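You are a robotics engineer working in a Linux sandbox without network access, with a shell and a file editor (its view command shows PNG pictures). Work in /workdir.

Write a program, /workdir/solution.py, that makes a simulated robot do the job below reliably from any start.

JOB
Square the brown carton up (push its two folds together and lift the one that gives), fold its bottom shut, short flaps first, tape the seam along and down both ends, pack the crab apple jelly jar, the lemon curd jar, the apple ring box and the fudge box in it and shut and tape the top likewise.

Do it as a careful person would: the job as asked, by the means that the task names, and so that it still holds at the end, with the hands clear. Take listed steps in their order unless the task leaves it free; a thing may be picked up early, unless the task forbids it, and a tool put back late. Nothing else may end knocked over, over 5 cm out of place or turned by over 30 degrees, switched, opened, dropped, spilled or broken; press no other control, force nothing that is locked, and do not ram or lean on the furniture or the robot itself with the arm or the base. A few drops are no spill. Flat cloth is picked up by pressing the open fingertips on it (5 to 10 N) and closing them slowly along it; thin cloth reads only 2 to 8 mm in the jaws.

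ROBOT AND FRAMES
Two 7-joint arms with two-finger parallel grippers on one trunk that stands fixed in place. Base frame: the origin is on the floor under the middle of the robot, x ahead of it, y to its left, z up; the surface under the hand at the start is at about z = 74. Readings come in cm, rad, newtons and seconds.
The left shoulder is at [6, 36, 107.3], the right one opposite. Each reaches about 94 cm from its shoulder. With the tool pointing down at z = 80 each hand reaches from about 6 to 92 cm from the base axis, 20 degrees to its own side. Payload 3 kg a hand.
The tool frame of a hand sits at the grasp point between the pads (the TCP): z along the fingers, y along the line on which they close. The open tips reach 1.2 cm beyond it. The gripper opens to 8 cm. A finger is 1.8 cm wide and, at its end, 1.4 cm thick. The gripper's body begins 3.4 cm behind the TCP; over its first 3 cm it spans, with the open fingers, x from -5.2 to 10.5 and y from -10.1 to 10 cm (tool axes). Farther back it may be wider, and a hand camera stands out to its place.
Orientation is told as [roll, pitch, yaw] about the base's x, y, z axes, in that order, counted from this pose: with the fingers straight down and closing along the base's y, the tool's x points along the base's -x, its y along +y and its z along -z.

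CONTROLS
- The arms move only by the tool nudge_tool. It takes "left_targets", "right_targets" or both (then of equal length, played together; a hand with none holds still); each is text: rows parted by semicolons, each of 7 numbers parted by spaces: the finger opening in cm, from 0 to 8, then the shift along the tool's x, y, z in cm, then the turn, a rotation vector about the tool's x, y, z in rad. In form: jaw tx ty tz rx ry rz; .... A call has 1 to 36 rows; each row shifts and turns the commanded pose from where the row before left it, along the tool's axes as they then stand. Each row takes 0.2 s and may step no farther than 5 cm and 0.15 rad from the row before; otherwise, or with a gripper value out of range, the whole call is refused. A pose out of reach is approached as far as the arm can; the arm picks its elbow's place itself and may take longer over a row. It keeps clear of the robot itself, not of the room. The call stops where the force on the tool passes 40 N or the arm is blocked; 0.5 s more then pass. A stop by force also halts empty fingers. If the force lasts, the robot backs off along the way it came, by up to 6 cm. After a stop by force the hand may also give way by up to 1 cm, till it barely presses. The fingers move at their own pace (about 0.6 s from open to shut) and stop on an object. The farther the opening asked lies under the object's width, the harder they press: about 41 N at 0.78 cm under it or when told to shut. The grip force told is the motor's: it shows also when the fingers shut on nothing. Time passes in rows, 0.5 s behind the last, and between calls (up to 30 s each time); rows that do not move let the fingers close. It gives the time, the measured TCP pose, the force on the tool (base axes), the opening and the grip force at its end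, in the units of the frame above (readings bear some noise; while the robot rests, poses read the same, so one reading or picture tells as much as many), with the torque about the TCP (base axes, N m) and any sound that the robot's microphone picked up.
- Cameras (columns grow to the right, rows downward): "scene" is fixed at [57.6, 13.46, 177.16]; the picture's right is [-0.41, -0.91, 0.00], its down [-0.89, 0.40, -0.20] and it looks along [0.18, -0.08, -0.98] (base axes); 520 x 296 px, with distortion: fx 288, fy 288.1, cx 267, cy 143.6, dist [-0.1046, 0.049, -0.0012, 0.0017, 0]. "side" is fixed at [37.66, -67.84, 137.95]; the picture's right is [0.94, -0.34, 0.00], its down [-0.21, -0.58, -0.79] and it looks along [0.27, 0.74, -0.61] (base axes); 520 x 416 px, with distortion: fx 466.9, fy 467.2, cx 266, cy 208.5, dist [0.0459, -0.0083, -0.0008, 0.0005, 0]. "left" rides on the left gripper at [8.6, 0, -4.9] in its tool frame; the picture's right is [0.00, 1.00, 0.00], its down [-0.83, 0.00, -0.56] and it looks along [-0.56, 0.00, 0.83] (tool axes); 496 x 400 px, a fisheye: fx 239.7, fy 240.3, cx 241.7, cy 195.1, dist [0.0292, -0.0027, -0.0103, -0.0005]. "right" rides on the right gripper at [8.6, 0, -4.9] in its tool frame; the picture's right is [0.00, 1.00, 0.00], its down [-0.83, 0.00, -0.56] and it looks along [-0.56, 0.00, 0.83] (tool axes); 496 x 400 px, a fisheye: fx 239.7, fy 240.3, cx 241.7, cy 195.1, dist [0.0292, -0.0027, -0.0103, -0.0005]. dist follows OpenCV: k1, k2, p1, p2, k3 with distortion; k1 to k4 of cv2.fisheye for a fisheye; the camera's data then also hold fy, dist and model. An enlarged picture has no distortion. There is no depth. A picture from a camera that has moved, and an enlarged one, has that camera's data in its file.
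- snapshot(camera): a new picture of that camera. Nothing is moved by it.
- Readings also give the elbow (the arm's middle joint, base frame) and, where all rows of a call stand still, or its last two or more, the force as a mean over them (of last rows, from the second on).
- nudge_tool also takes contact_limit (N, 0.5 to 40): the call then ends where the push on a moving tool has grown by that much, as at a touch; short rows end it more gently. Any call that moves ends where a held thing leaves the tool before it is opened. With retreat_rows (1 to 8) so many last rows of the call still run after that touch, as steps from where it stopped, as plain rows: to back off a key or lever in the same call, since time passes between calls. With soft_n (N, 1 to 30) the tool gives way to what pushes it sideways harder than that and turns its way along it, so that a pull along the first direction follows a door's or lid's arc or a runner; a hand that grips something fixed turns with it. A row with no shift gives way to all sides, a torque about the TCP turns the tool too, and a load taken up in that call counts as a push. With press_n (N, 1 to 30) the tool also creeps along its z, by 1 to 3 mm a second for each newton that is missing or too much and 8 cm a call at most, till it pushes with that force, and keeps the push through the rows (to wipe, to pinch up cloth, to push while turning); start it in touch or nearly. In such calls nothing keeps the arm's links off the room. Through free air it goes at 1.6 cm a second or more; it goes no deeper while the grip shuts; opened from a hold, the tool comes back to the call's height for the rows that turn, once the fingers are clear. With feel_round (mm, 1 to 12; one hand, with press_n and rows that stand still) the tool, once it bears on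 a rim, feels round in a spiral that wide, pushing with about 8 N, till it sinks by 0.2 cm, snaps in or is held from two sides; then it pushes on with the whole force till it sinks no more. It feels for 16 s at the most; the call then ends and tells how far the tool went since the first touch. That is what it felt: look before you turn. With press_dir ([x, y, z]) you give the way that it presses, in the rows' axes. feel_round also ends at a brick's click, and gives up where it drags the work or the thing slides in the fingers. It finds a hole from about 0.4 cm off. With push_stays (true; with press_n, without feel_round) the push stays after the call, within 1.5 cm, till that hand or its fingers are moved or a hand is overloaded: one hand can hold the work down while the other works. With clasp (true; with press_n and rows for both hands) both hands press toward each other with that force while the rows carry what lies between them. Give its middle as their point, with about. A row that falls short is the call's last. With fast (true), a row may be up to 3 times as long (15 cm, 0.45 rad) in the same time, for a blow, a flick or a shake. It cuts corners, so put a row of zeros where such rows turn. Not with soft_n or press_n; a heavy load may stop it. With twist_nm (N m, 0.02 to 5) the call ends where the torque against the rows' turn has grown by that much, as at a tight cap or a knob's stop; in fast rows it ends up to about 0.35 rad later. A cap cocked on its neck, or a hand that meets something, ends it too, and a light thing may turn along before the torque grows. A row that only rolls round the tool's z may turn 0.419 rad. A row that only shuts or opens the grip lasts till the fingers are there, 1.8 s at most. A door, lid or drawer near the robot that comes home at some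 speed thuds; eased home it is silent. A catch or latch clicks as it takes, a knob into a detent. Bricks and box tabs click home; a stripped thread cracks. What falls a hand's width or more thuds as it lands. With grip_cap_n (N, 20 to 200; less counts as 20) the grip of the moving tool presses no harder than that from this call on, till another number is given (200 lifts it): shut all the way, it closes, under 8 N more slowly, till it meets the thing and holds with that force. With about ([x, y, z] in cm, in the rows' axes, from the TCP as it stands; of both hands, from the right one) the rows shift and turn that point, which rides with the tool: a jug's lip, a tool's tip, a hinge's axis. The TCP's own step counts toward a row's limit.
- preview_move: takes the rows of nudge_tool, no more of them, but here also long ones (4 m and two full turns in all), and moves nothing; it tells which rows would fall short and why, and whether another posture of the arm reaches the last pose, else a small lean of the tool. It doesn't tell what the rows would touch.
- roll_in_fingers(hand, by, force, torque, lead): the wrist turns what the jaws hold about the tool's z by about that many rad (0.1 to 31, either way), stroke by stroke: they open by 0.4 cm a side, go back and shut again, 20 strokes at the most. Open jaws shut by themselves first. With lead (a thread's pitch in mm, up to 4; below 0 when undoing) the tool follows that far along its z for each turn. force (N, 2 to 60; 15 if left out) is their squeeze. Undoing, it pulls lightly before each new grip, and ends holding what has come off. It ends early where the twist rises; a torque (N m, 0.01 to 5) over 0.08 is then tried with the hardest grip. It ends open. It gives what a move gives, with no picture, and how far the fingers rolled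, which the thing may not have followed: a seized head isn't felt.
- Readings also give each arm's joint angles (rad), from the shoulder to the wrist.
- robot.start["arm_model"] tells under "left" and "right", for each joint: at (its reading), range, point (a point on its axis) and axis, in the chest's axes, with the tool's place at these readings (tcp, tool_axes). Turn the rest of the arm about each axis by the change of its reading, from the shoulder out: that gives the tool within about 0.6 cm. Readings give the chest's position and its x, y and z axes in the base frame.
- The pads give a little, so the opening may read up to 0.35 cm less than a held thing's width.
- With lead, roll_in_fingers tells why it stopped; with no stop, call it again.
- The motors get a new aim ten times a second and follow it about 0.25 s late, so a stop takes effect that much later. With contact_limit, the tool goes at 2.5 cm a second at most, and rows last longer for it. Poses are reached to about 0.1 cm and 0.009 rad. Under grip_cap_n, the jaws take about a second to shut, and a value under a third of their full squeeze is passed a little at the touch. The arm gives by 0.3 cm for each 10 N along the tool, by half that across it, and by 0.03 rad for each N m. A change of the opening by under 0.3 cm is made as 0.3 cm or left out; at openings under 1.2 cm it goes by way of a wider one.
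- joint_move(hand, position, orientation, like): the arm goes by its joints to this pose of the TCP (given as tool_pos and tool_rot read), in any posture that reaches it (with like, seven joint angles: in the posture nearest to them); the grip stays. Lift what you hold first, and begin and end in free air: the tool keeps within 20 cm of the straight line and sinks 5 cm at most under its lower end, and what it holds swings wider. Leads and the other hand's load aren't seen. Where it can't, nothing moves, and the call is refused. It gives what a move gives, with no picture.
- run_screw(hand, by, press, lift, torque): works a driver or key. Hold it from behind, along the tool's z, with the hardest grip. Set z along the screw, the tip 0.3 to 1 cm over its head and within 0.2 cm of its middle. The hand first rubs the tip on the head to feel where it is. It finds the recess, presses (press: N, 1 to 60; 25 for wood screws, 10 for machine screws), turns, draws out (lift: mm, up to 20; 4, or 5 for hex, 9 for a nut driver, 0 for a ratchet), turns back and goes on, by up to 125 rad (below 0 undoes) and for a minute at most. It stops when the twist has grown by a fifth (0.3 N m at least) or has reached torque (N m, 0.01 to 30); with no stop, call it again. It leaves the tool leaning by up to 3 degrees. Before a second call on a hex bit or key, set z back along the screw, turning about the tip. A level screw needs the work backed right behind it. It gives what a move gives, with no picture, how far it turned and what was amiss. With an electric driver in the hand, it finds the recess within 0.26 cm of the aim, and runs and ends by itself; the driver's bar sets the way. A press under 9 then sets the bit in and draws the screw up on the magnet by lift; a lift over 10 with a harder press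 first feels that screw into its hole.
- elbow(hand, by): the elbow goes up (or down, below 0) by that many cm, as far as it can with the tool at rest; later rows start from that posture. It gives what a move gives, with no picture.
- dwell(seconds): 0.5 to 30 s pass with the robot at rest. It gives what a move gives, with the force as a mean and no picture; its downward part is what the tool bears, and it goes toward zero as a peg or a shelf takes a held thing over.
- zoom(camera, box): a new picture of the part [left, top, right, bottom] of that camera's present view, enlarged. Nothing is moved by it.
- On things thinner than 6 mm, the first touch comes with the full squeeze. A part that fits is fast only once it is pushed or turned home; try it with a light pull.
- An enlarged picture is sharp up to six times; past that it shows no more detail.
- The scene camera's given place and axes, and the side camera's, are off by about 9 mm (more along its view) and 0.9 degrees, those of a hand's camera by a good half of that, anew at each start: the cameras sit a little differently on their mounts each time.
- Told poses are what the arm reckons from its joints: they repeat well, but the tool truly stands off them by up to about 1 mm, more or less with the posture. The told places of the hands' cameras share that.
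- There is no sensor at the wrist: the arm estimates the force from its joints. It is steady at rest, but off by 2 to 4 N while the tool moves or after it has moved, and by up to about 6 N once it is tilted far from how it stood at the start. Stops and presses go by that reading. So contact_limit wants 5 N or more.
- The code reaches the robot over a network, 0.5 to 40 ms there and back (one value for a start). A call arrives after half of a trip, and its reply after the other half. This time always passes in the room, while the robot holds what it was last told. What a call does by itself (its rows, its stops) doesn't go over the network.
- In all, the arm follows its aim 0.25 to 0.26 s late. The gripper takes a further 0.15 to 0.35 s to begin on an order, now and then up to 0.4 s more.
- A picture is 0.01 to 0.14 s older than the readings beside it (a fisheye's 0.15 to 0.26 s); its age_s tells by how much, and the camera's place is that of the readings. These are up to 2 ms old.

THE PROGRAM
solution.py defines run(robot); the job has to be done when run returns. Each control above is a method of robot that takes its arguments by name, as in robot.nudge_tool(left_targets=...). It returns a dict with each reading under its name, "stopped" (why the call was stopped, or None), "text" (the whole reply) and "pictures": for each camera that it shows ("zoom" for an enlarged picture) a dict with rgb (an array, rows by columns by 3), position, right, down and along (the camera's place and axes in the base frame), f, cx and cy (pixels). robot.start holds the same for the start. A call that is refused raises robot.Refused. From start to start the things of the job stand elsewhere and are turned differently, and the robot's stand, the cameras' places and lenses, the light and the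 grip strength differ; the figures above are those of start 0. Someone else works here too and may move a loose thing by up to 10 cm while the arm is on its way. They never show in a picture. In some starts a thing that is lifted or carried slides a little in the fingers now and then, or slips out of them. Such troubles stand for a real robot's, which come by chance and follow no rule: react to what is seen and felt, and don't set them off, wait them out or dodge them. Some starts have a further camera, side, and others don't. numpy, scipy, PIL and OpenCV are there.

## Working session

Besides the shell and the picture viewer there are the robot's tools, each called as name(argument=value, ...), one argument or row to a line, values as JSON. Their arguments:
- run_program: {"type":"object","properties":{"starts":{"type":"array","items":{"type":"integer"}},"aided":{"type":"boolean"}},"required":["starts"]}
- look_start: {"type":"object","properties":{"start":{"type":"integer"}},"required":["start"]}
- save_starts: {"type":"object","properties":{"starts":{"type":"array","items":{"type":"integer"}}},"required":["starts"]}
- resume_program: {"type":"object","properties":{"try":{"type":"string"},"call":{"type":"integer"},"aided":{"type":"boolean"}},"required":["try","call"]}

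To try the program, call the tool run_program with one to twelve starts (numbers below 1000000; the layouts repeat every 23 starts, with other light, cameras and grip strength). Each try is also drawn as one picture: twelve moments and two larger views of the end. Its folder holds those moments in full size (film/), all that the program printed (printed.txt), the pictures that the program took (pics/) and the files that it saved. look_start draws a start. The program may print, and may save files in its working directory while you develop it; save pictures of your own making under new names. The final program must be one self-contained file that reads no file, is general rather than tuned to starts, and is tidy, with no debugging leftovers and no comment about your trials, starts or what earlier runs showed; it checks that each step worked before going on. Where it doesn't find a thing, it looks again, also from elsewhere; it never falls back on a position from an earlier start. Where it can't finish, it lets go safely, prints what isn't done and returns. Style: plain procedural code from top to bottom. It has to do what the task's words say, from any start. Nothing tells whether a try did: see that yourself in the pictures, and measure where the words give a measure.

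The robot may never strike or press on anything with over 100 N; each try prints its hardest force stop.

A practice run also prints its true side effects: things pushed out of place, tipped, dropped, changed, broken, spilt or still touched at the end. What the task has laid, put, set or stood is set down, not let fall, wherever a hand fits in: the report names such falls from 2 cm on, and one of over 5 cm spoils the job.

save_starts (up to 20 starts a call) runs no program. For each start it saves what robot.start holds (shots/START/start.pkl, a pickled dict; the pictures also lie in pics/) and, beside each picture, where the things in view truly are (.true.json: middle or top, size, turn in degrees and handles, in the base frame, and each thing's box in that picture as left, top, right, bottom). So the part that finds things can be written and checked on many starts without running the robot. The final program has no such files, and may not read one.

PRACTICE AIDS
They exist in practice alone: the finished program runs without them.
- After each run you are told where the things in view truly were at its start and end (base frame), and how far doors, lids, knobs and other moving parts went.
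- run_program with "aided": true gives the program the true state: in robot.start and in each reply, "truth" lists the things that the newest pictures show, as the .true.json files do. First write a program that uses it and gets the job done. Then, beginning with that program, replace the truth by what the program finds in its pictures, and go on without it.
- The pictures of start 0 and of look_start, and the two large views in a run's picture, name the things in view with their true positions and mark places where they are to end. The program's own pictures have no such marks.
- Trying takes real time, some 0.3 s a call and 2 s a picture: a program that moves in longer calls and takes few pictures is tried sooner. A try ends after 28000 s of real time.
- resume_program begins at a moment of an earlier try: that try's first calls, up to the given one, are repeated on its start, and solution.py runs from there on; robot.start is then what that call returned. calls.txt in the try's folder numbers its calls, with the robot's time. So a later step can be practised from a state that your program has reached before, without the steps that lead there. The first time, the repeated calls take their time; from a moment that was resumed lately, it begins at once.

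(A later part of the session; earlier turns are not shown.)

```bash
cd /workdir; ls src; wc -l src/*.py; ls runs | tail -30
```

```text
a_motion.py
b2_find.py
b_vision.py
c_steps.py
dbg.py
final.sh
main.py
mk.sh
t1.py
t10.py
t11.py
t12.py
t13.py
t14.py
t15.py
t16.py
t17.py
t18.py
t19.py
t2.py
t20.py
t21.py
t3.py
t4.py
t5.py
t6.py
t7.py
t8.py
t9.py
   308 src/a_motion.py
   297 src/b2_find.py
   246 src/b_vision.py
   803 src/c_steps.py
   137 src/dbg.py
    34 src/main.py
    13 src/t1.py
    10 src/t10.py
    28 src/t11.py
     9 src/t12.py
    25 src/t13.py
    51 src/t14.py
    46 src/t15.py
    48 src/t16.py
    15 src/t17.py
    22 src/t18.py
    10 src/t19.py
    14 src/t2.py
    23 src/t20.py
    29 src/t21.py
    16 src/t3.py
    16 src/t4.py
    11 src/t5.py
    12 src/t6.py
    19 src/t7.py
    19 src/t8.py
    10 src/t9.py
  2271 total
080_start141
080_start142
080_start143
080_start144
080_start145
080_start146
081_start140
082_start140
083_start140
084_start140
085_start140
086_start146
087_start146
088_start200
088_start201
088_start202
088_start203
088_start204
088_start205
088_start206
088_start207
088_start208
088_start209
088_start210
088_start211
089_start204
089_start209
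090_start204
091_start205
091_start211
```

```bash
cd /workdir; cat src/a_motion.py
```

```text
"""Set up a flat carton, tape its bottom, pack four goods in it and tape its top.

Things are found by fitting models of them to the pictures of the hands' cameras. After each step the robot looks again,
and repeats the step if it has not worked.
"""
import contextlib
import itertools
import math
import warnings

import cv2
import numpy as np
from scipy.ndimage import binary_fill_holes
from scipy.spatial import ConvexHull
from scipy.spatial.transform import Rotation as Rot

warnings.filterwarnings('ignore', message='Gimbal lock')

# Lengths are in cm and angles in degrees. A pose is (position, 3 x 3 matrix of the tool's axes).
HANDS = ('left', 'right')
SIDE = {'left': 1, 'right': -1}
UP = np.array([0.0, 0.0, 1.0])
DOWN = np.diag([-1.0, 1.0, -1.0])
TABLE = 74.0
TIP = 1.2                   # how far the fingertips reach beyond the TCP
FINGER = 0.88               # half of a finger's width
BODY = 3.4                  # how far behind the TCP the gripper's body begins
UNDERSIDE = np.array([[2.5, y, -BODY] for y in range(-10, 11, 5)] + [[7.3, 0, -4.7], [10.5, 0, -4.7]])     # of a hand that leans
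HAND = np.array([[x, y, -BODY] for x in (-2.5, 2.5) for y in range(-10, 11, 5)]
                + [[-5.2, 0, -4.3], [7.3, 0, -4.7], [10.5, 0, -4.7], [0, -4.4, TIP], [0, 4.4, TIP]])
EASY_REACH = 77.0           # up to here from its shoulder a hand takes things from straight above

# The carton. Its place is (x, y, yaw of its length); its flaps are counted from upright, inward.
LONG, SHORT, WALL, FLAP, CARD = 21.0, 15.0, 9.6, 7.5, 0.35
STEP, SLOT = 0.4, 0.3       # the short flaps are hinged so much lower; all flaps are so much narrower at each side
FLAT = 2.0                  # how far it gapes when flat
LYING, ON_FLAPS, ON_BASE = 0.0, 17.05, 9.8      # how it stands: the height of its upper hinges, if it has any

# The tape gun, in its own frame: x from the handle to the roller, y toward the roll, z up as it lies on the table.
GUN = 'tape gun'
HANDLE = 2.2                # its handle's thickness
GUN_AXIS = 2.9              # height of its middle plane as it lies
ROLL_AT, ROLLER_AT, ROLLER = np.array([13.1, 2.6, 0.0]), np.array([23.55, -3.35, 0.0]), 1.2
GRIP_AT = np.array([5.6, 0.0, 0.35])
END_AT, HANG = -3.6, 28.5   # where its handle's end is gripped, and how far it hangs down from there
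GUN_TILT = 30.0             # so tilted, the hand's body rests on the handle and the gun cannot droop

# The goods, each with the hand that takes it and its spot in the carton (along, across).
GOODS = {
    'crab apple jelly jar': dict(size=(5.0, 5.0, 6.2), colour='red', hand='left', spot=(-5.4, -4.0)),
    'lemon curd jar': dict(size=(5.0, 5.0, 6.2), colour='yellow', hand='right', spot=(4.6, 4.1)),
    'apple ring box': dict(size=(7.5, 4.0, 6.0), colour='green', hand='left', spot=(4.6, -2.8)),
    'fudge box': dict(size=(7.0, 4.5, 4.0), colour='purple', hand='right', spot=(-5.0, 2.9)),
}

S = {}                      # the robot, its newest readings, what it was last told and what it has found


class Failed(Exception):
    """A step did not work."""


# ---------------------------------------------------------------- geometry

def unit(v):
    v = np.asarray(v, float)
    return v / np.linalg.norm(v)


def sin(deg):
    return np.sin(np.radians(deg))


def cos(deg):
    return np.cos(np.radians(deg))


def rot(axis, deg):
    return Rot.from_rotvec(unit(axis) * math.radians(deg)).as_matrix()


def wrap(deg, period=360):
    return (deg + period / 2) % period - period / 2


def heading(deg):
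    return np.array([cos(deg), sin(deg), 0.0])


def bearing(v):
    return math.degrees(math.atan2(v[1], v[0]))


def down(yaw):
    return rot(UP, yaw) @ DOWN


def frame(z, y):
    z = unit(z)
    y = unit(np.asarray(y, float) - z * (np.asarray(y, float) @ z))
    return np.column_stack([np.cross(y, z), y, z])


def at(place, a, b, z):
    """The point a along and b across a place (x, y, yaw), z above the table."""
    return np.array([place[0], place[1], TABLE + z]) + a * heading(place[2]) + b * heading(place[2] + 90)


def shoulder(hand):
    return np.array([6.0, 36.0 * SIDE[hand], 107.3])


# ---------------------------------------------------------------- moving the arms

def call(control, **arguments):
    try:
        S['now'] = getattr(S['robot'], control)(**arguments)
    except S['robot'].Refused as refusal:
        raise Failed('the robot refused: %s' % refusal)
    S['heard'] += ' '.join(line for line in S['now']['text'].split('\n') if 'heard' in line)
    return S['now']


def pose(hand):
    now = S['now']
    return np.array(now[hand + '_tool_pos'], float), Rot.from_euler('xyz', now[hand + '_tool_rot']).as_matrix() @ DOWN


def force(hand):
    return np.array(S['now'][hand + '_contact_force'], float)


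def gap(hand):
    return S['now'][hand + '_finger_gap']


def holds(hand):
    return S['jaw'][hand] == 0 and gap(hand) > 1.5


def wait(seconds):
    call('dwell', seconds=seconds)


def setup(robot):
    S.update(robot=robot, heard='', at={}, put_back={}, fallen=set(), size={name: good['size'] for name, good in GOODS.items()})
    wait(0.5)
    S['cmd'] = {h: pose(h) for h in HANDS}
    S['jaw'] = {h: 8.0 for h in HANDS}


def rows(hand, poses):
    p0, r0 = S['cmd'][hand]
    out = []
    for p, r in poses:
        out.append('%.2f %.4f %.4f %.4f %.5f %.5f %.5f' % (
            S['jaw'][hand], *(r0.T @ (p - p0)), *Rot.from_matrix(r0.T @ r).as_rotvec()))
        p0, r0 = p, r
    return '; '.join(out)


def follow(paths, step=4.0, turn=0.14, jaw=None, **options):
    """Play the hands' paths (equally long lists of poses) together, in rows of at most step cm and turn rad."""
    for hand in paths:
        if jaw is not None:
            S['jaw'][hand] = jaw
    dense = {h: [] for h in paths}
    last = {h: S['cmd'][h] for h in paths}
    for goals in zip(*paths.values()):
        goal = dict(zip(paths, goals))
        spin = {h: Rot.from_matrix(last[h][1].T @ goal[h][1]).as_rotvec() for h in paths}
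        n = math.ceil(max(max(np.linalg.norm(goal[h][0] - last[h][0]) / step, np.linalg.norm(spin[h]) / turn, 0.5)
                          for h in paths) - 1e-6)
        for h in paths:
            dense[h] += [(last[h][0] + (goal[h][0] - last[h][0]) * k / n,
                          last[h][1] @ Rot.from_rotvec(spin[h] * k / n).as_matrix()) for k in range(1, n + 1)]
        last = goal
    for i in range(0, len(dense[hand]), 36):
        part = {h: dense[h][i:i + 36] for h in paths}
        reply = call('nudge_tool', **{h + '_targets': rows(h, part[h]) for h in paths}, **options)
        short = [line for line in reply['text'].split('\n') if 'short' in line]
        for h in paths:
            off = np.linalg.norm(pose(h)[0] - part[h][-1][0]) > 2.0
            S['cmd'][h] = pose(h) if reply['stopped'] or short or off else part[h][-1]
        if reply['stopped'] and 'contact_limit' in options:
            break
        if reply['stopped'] or short:
            raise Failed('a move did not finish: %s' % (reply['stopped'] or short[0]))
    return reply


def go(hand, *poses, **options):
    return follow({hand: poses or [S['cmd'][hand]]}, **options)


def approach(paths, step=1.0):
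    """Play paths on which the hands should meet nothing, and stop at once if they do."""
    if follow(paths, step=step, contact_limit=12)['stopped']:
        raise Failed('a hand met something on its way')


def both(poses, values, **options):
    """Move both hands through poses(side, value) for each of the values."""
    return follow({h: [poses(SIDE[h], v) for v in values] for h in HANDS}, **options)


def shifted(hand, by):
    p, r = S['cmd'][hand]
    return p + by, r


def lean_and_yaw(hand, p, r):
    """Split an orientation into a lean and the yaw by which the wrist gets there."""
    axis = np.cross(-UP, r[:, 2])
    lean = axis / (np.linalg.norm(axis) + 1e-12) * math.acos(np.clip(-r[2, 2], -1, 1))
    yaw = bearing(-(Rot.from_rotvec(-lean).as_matrix() @ r)[:, 0])
    middle = bearing(p - shoulder(hand)) - 57 * SIDE[hand]
    return lean, middle + wrap(yaw - middle)


def arc(hand, goal, n=8):
    """A straight path to a pose on which the wrist turns the way that it has room for."""
    start = S['cmd'][hand]
    (lean0, yaw0), (lean1, yaw1) = lean_and_yaw(hand, *start), lean_and_yaw(hand, *goal)
    return [(start[0] + (goal[0] - start[0]) * t,
             Rot.from_rotvec(lean0 + (lean1 - lean0) * t).as_matrix() @ down(yaw0 + (yaw1 - yaw0) * t))
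            for t in np.arange(1, n + 1) / n]


def stretch(hand, p, r):
    """By how much a pose asks for more than the arm's easy length from shoulder to wrist."""
    out = p - 20.7 * r[:, 2] - shoulder(hand)
    return max(0.0, math.hypot(out @ r[:, 2], np.linalg.norm(np.cross(out, r[:, 2])) - 8.5) - 70.5)


def within_reach(hand, p, r):
    return p - 1.1 * stretch(hand, p, r) * heading(bearing(p - 20.7 * r[:, 2] - shoulder(hand))), r


def travel(goals, height, **options):
    """Take the hands up to a height over the table, across, and down to their goals."""
    def high(p, r):
        return np.array([p[0], p[1], max(p[2], TABLE + height)]), r

    n = math.ceil(max(abs(lean_and_yaw(h, *g)[1] - lean_and_yaw(h, *S['cmd'][h])[1]) for h, g in goals.items()) / 48 + 0.01)
    paths = {}
    for hand, goal in goals.items():
        start = S['cmd'][hand]
        S['cmd'][hand] = high(*start)
        paths[hand] = [within_reach(hand, *via) for via in [high(*start)] + arc(hand, high(*goal), n)] + [goal]
        S['cmd'][hand] = start
    return follow(paths, **options)


def bear_down(hand, poses, newtons):
    """Step through the poses until the hand bears on something with a force."""
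    free = force(hand)[2]
    for goal in poses:
        go(hand, goal, step=0.8)
        if force(hand)[2] - free > newtons:
            return
    raise Failed('the %s hand meets nothing to bear on' % hand)


def rest(*hands, swing=1.1):
    """Take hands out of the way. With more swing an arm keeps its elbow out from here on, which leaves room for the other."""
    goals = {h: (np.array([56.0, 30.0 * SIDE[h], TABLE + 32]), down(-30 * SIDE[h])) for h in hands or HANDS}
    posture = np.array([0.07 - swing, -0.11 - 0.13 * swing, swing, 2.23, 0.24 * swing, 1.05, -0.4 - 0.19 * swing])
    travel(goals, 30)
    for hand, (p, r) in goals.items():
        for part in (1.0, 0.5, 1.0, 0.3, 1.0):
            joints = np.array(S['now'][hand + '_joint angles'])
            if abs(posture - joints).max() > 0.2:
                with contextlib.suppress(Failed):
                    call('joint_move', hand=hand, position=p.tolist(), orientation=Rot.from_matrix(r @ DOWN).as_euler('xyz').tolist(),
                         like=(joints + part * (posture - joints)).tolist())
                S['cmd'][hand] = pose(hand)


def back_off():
    """Lift both hands off whatever they bear on. A hand that carries something keeps it."""
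    for hand in HANDS:
        try:
            p, r = S['cmd'][hand] = pose(hand)
            if not holds(hand):
                go(hand, jaw=min(8.0, gap(hand) + 2))
                p = p - 2.5 * r[:, 2]
            go(hand, (p, r), within_reach(hand, p + UP * np.clip(TABLE + 30 - p[2], 3, 14), r), step=1.5)
        except Failed as trouble:
            print('The %s hand is not clear: %s' % (hand, trouble))


def attempt(action, *arguments):
    """Tell whether an action ran to its end; if not, the hands back off."""
    try:
        action(*arguments)
    except Failed as trouble:
        print('Trouble: %s' % trouble)
        back_off()
        return False
    return True


def tries(failure, count=3):
    yield from range(count)
    raise Failed(failure)
```

```bash
cd /workdir; cat src/b_vision.py
```

```text
# ---------------------------------------------------------------- pictures

FOCAL, CENTRE, SIZE = 280.0, np.array([400.0, 190.0]), (800, 350)
SIGHT = 13.0                # a view is aimed so far above its camera's axis, which keeps the fingers out of it
CAMERA_AT, CAMERA_TILT = np.array([8.6, 0.0, -4.9]), 34.0
PIXELS = np.dstack([*((np.mgrid[:SIZE[1], :SIZE[0]][::-1] - CENTRE[:, None, None]) / FOCAL), np.ones(SIZE[::-1])])
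RIM = 0.12                  # the card's edges show so much farther out than its folds
MOUNT = {hand: np.zeros(6) for hand in HANDS}       # by how much each camera is off its told place and axes


def make_view(hand, picture):
    """A hand camera's picture without its distortion, with its hues measured against the table's."""
    tilt = rot([1, 0, 0], SIGHT)
    ray = PIXELS @ tilt.T
    spread = np.hypot(ray[..., 0], ray[..., 1]) + 1e-9
    angle = np.arctan2(spread, ray[..., 2])
    scale = angle * np.polyval([*picture['dist'][::-1], 1], angle ** 2) / spread
    rgb = cv2.remap(picture['rgb'].astype(np.float32), np.float32(ray[..., 0] * scale * picture['f'] + picture['cx']),
                    np.float32(ray[..., 1] * scale * picture['fy'] + picture['cy']), cv2.INTER_CUBIC)
    rgb = cv2.GaussianBlur(np.maximum(rgb, 0), (0, 0), 0.7)
    view = dict(hand=hand, rgb=rgb, eye=np.array(picture['position']),
                axes=tilt.T @ np.array([picture['right'], picture['down'], picture['along']]))
    level = np.log(cv2.GaussianBlur(rgb, (0, 0), 1.0) + 6)
    hue = level[..., [0, 2]] - level[..., [1]]
    x, y = on_plane(view, 0)
    green = (x > 58) & (x < 90) & (abs(y) < 55) & (hue.max(axis=2) < -0.05)
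    if green.sum() > 3000:
        S['green', hand] = np.median(hue[green], axis=0), np.median(rgb[green, 1])
    view['red'], view['blue'] = np.moveaxis(hue - S['green', hand][0], 2, 0)
    view['light'] = rgb.max(axis=2)
    view['shade'] = np.clip(1 - view['light'] / S['green', hand][1], 0, 0.6)
    return view


def camera(view, mount=None):
    mount = MOUNT[view['hand']] if mount is None else mount
    return view['eye'] + mount[:3] @ view['axes'], Rot.from_rotvec(np.radians(mount[3:])).as_matrix() @ view['axes']


def project(view, points, mount=None):
    eye, axes = camera(view, mount)
    seen = (points - eye) @ axes.T
    return seen[..., :2] / np.maximum(seen[..., 2:], 0.5) * FOCAL + CENTRE


def on_plane(view, height):
    """For each pixel, the x and y that it shows at a height over the table."""
    eye, axes = camera(view)
    ray = PIXELS @ axes
    return np.moveaxis(eye[:2] + ray[..., :2] * (TABLE + height - eye[2]) / np.minimum(ray[..., 2:], -1e-3), 2, 0)


def sample(image, pixels):
    pixels = np.float32(pixels)
    return cv2.remap(np.float32(image), pixels[..., 0], pixels[..., 1], cv2.INTER_LINEAR)


# ---------------------------------------------------------------- models: lists of prisms, each as its two end faces

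def block(origin, axes, *spans):
    (x0, x1), (y0, y1), (z0, z1) = spans
    return origin + np.array([[[x0, y0, z], [x1, y0, z], [x1, y1, z], [x0, y1, z]] for z in (z0, z1)]) @ np.array(axes)


def drum(origin, axes, centre, radius, span):
    ring = np.arange(0, 360, 18)
    return origin + np.array([np.column_stack([centre[0] + radius * cos(ring), centre[1] + radius * sin(ring), ring * 0 + z])
                              for z in span]) @ np.array(axes)


def footing(place):
    return at(place, 0, 0, 0), (heading(place[2]), heading(place[2] + 90), UP)


def carton_walls(origin, along, across, axis, flaps, under):
    """The walls round an axis, with the flaps at the axis' end and at its start folded in by their angles."""
    corners = [origin + a * LONG / 2 * along + b * SHORT / 2 * across for a, b in ((1, -1), (1, 1), (-1, 1), (-1, -1), (1, -1))]
    solids, thick = [], (-CARD / 2, CARD / 2)
    for k, angle in enumerate(flaps):
        run = unit(corners[k + 1] - corners[k])
        out = np.cross(run, axis)
        middle = (corners[k] + corners[k + 1] + CARD * out) / 2
        half, high = (LONG / 2 + RIM, WALL / 2) if k % 2 else (SHORT / 2 + RIM, WALL / 2 - STEP)
        solids.append(block(middle, (run, out, axis), (-half, half), thick, (-high, high)))
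        for end, fold in ((axis, angle), (-axis, under)):
            solids.append(block(middle + high * end, (run, out * cos(fold) + end * sin(fold), end * cos(fold) - out * sin(fold)),
                                (SLOT - half, half - SLOT), thick, (0, FLAP + 2 * RIM)))
    return solids


def lying_carton(q):
    """The carton on a long wall: the place of its middle and the angle by which it is opened."""
    along = heading(q[2])
    across = UP * sin(q[3]) - along * cos(q[3])
    return carton_walls(at(q, 0, 0, CARD + SHORT / 2 * sin(q[3])), along, across, np.cross(along, UP), [0] * 4, 0)


def upright_carton(q, hinge):
    """The carton on its open or its shut flaps: its place, its skew and the angles of its upper flaps."""
    origin = at(q, 0, 0, hinge + RIM - WALL / 2)
    return carton_walls(origin, heading(q[2]), heading(q[2] + 90 + q[3]), UP, q[4:], 0 if hinge == ON_FLAPS else 90)


def good_frame(q, height):
    """A good's middle and tilt. If it rests on something, its place goes on with its lift, roll and pitch."""
    lift, roll, pitch = [*q[3:], 0, 0, 0][:3]
    return at(q, 0, 0, height / 2 + lift), Rot.from_rotvec(roll * heading(q[2]) + pitch * heading(q[2] + 90), degrees=True).as_matrix()


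def good_model(q, size):
    """A standing jar, a lying jar or a box."""
    (length, width, height), (middle, tilt) = size, good_frame(q, size[2])
    axes = footing(q)[1] @ tilt.T
    if width == length:
        return [drum(middle, axes, (0, 0), width / 2 - 0.13, (0.15 - height / 2, height / 2))]
    if width == height:
        return [drum(middle, np.roll(axes, -1, axis=0), (0, 0), width / 2 - 0.13, (-length / 2, length / 2))]
    return [block(middle, axes, *[(-side / 2, side / 2) for side in size])]


def gun_model(origin, axes):
    return [block(origin, axes, (-6, 7), (-1.1, 1.1), (-1.5, 1.5)), drum(origin, axes, ROLL_AT, 3.8, (2.3, 2.5)),
            drum(origin, axes, ROLL_AT, 5.5, (-2.4, 2.4)), drum(origin, axes, ROLLER_AT, ROLLER, (-2.5, 2.5))]


def gun_frame(q):
    """The origin and axes of the gun in any attitude, from its place, height, pitch and roll; or of many at once."""
    return q[..., [0, 1, 3]] + TABLE * UP, Rot.from_euler('ZYX', q[..., [2, 4, 5]], degrees=True).inv().as_matrix()


def fallen_gun(q):
    origin, axes = gun_frame(q)
    plate = [[[x, y, z] for x, y in ((5.4, -1.7), (24, -3.8), (16.3, 4), (5.4, 4))] for z in (-2.9, -2.6)]
    return gun_model(origin, axes) + [origin + np.array(plate) @ axes]


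def lying_gun(q):
    return gun_model(at(q, 0, 0, GUN_AXIS), footing(q)[1])


# ---------------------------------------------------------------- fitting models to views

def silhouette(view, solids, shrink=1):
    mask = np.zeros((SIZE[1] // shrink, SIZE[0] // shrink), np.uint8)
    for solid in solids:
        pixels = np.clip((project(view, solid.reshape(-1, 3)) + 0.5) / shrink - 0.5, -2000, 2000)
        cv2.fillConvexPoly(mask, cv2.convexHull(np.int32(pixels * 8)), 1, shift=3)
    return mask > 0


def cover(views, scores, model, q, steps):
    """Change the model's numbers in ever finer steps until its silhouettes cover the most score."""
    scores = [cv2.resize(np.float32(score), (SIZE[0] // 2, SIZE[1] // 2), interpolation=cv2.INTER_AREA) for score in scores]

    def worth(numbers):
        solids = model(numbers)
        return sum(score[silhouette(view, solids, 2)].sum() for view, score in zip(views, scores))

    q = np.array(q, float)
    best = worth(q)
    for scale in (1, 0.5, 0.25, 0.12):
        for _ in range(8):
            before = best
            for change in np.vstack([np.diag(steps), -np.diag(steps)]) * scale:
                if change.any() and (value := worth(q + change)) > best:
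                    q, best = q + change, value
            if best == before:
                break
    return q, best


def visible(view, points, solids):
    """Which of the points lie in the view with none of the solids before them."""
    eye, pixels = camera(view)[0], project(view, points)
    seen = np.all((pixels > 12) & (pixels < np.array(SIZE) - 12), axis=1)
    for solid in solids:
        planes = ConvexHull(solid.reshape(-1, 3)).equations
        rate = (points - eye) @ planes[:, :3].T
        reach = -(planes[:, :3] @ eye + planes[:, 3] + 0.01) / np.where(abs(rate) < 1e-9, 1e-9, rate)
        seen &= np.where(rate < 0, reach, 0).max(axis=1) > np.where(rate >= 0, reach, 1).min(axis=1).clip(None, 1)
    return seen


def edge_points(view, solids):
    """Points on the edges that the view shows, as the two corners that they lie between and their share of the way."""
    corners = np.vstack([solid.reshape(-1, 3) for solid in solids])
    pairs, first = [], 0
    for solid in solids:
        n = solid.shape[1]
        pairs += [(first + face + k, first + face + (k + 1) % n) for face in (0, n) for k in range(n)]
        pairs += [(first + k, first + n + k) for k in range(n) if n == 4]
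        first += 2 * n
    pairs = np.array(pairs)
    counts = np.rint(np.linalg.norm(corners[pairs[:, 0]] - corners[pairs[:, 1]], axis=1) / 0.8).astype(int)
    way = np.concatenate([(np.arange(n) + 0.5) / max(n, 1) for n in counts])[:, None]
    start, end = np.repeat(pairs, counts, axis=0).T
    seen = visible(view, corners[start] * (1 - way) + corners[end] * way, solids)
    return start[seen], end[seen], way[seen]


def square_to(runs):
    return runs[:, ::-1] * [1, -1] / (np.linalg.norm(runs, axis=1, keepdims=True) + 1e-9)


def edge_offsets(view, pixels, normals, sigma):
    """How far along its normal each point lies from the picture's edges nearby, and how sure that is."""
    offsets = np.arange(-math.ceil(2.5 * sigma) - 2, math.ceil(2.5 * sigma) + 3)
    line = pixels[:, None] + offsets[None, :, None] * normals[:, None]
    beside = 1.5 * normals[:, None, ::-1] * [1, -1]
    level = np.log(sum(sample(view['rgb'], line + k * beside) for k in (-1, 0, 1)) / 3 + 20)
    slope = level[:, 2:] - level[:, :-2]
    mean = slope.mean(axis=2)
    strength = np.sqrt(mean ** 2 + 3 * ((slope - mean[..., None]) ** 2).sum(axis=2))
    before, here, after = strength[:, :-2], strength[:, 1:-1], strength[:, 2:]
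    where = offsets[2:-2] + np.clip((before - after) / np.minimum(before - 2 * here + after, -1e-6) / 2, -0.5, 0.5)
    weight = ((here > before) & (here >= after)) * np.minimum(here / 0.25, 1) ** 2 * np.exp(-where ** 2 / (2 * sigma ** 2))
    total = weight.sum(axis=1)
    return (weight * where).sum(axis=1) / (total + 1e-9), total / (total + 0.15)


def fit_edges(views, model, q, doubt, sigmas=(4, 3, 2, 2, 1.4, 1.4, 1, 1), mount=None):
    """Move the model's edges onto those in the views; doubt tells how far each number may be off.

    Gives the numbers and the share of the edges that was found."""
    q, start_q, doubt = np.array(q, float), np.array(q, float), np.array(doubt, float)
    for sigma in sigmas:
        variants = [q] + list(q + 0.01 * np.diag(doubt))
        corners = [np.vstack([solid.reshape(-1, 3) for solid in model(v)]) for v in variants]
        normal_matrix, right_side, found = np.eye(len(q)), (start_q - q) / doubt, []
        for view in views:
            start, end, way = edge_points(view, model(q))
            if not len(start):
                continue
            pixels = np.array([project(view, c[start] * (1 - way) + c[end] * way, mount and mount(view, v))
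                               for c, v in zip(corners, variants)])
            ahead = corners[0][start] * (0.99 - way) + corners[0][end] * (way + 0.01)
            normals = square_to(project(view, ahead, mount and mount(view, q)) - pixels[0])
            offset, sure = edge_offsets(view, pixels[0], normals, sigma)
            effect = ((pixels[1:] - pixels[0]) * normals).sum(axis=2) / 0.01
            normal_matrix += effect * sure @ effect.T / (3 * sigma) ** 2
            right_side += effect * sure @ offset / (3 * sigma) ** 2
            found.append(sure)
        q += np.linalg.solve(normal_matrix, right_side) * doubt
    return q, np.concatenate(found).mean() if found else 0.0
```

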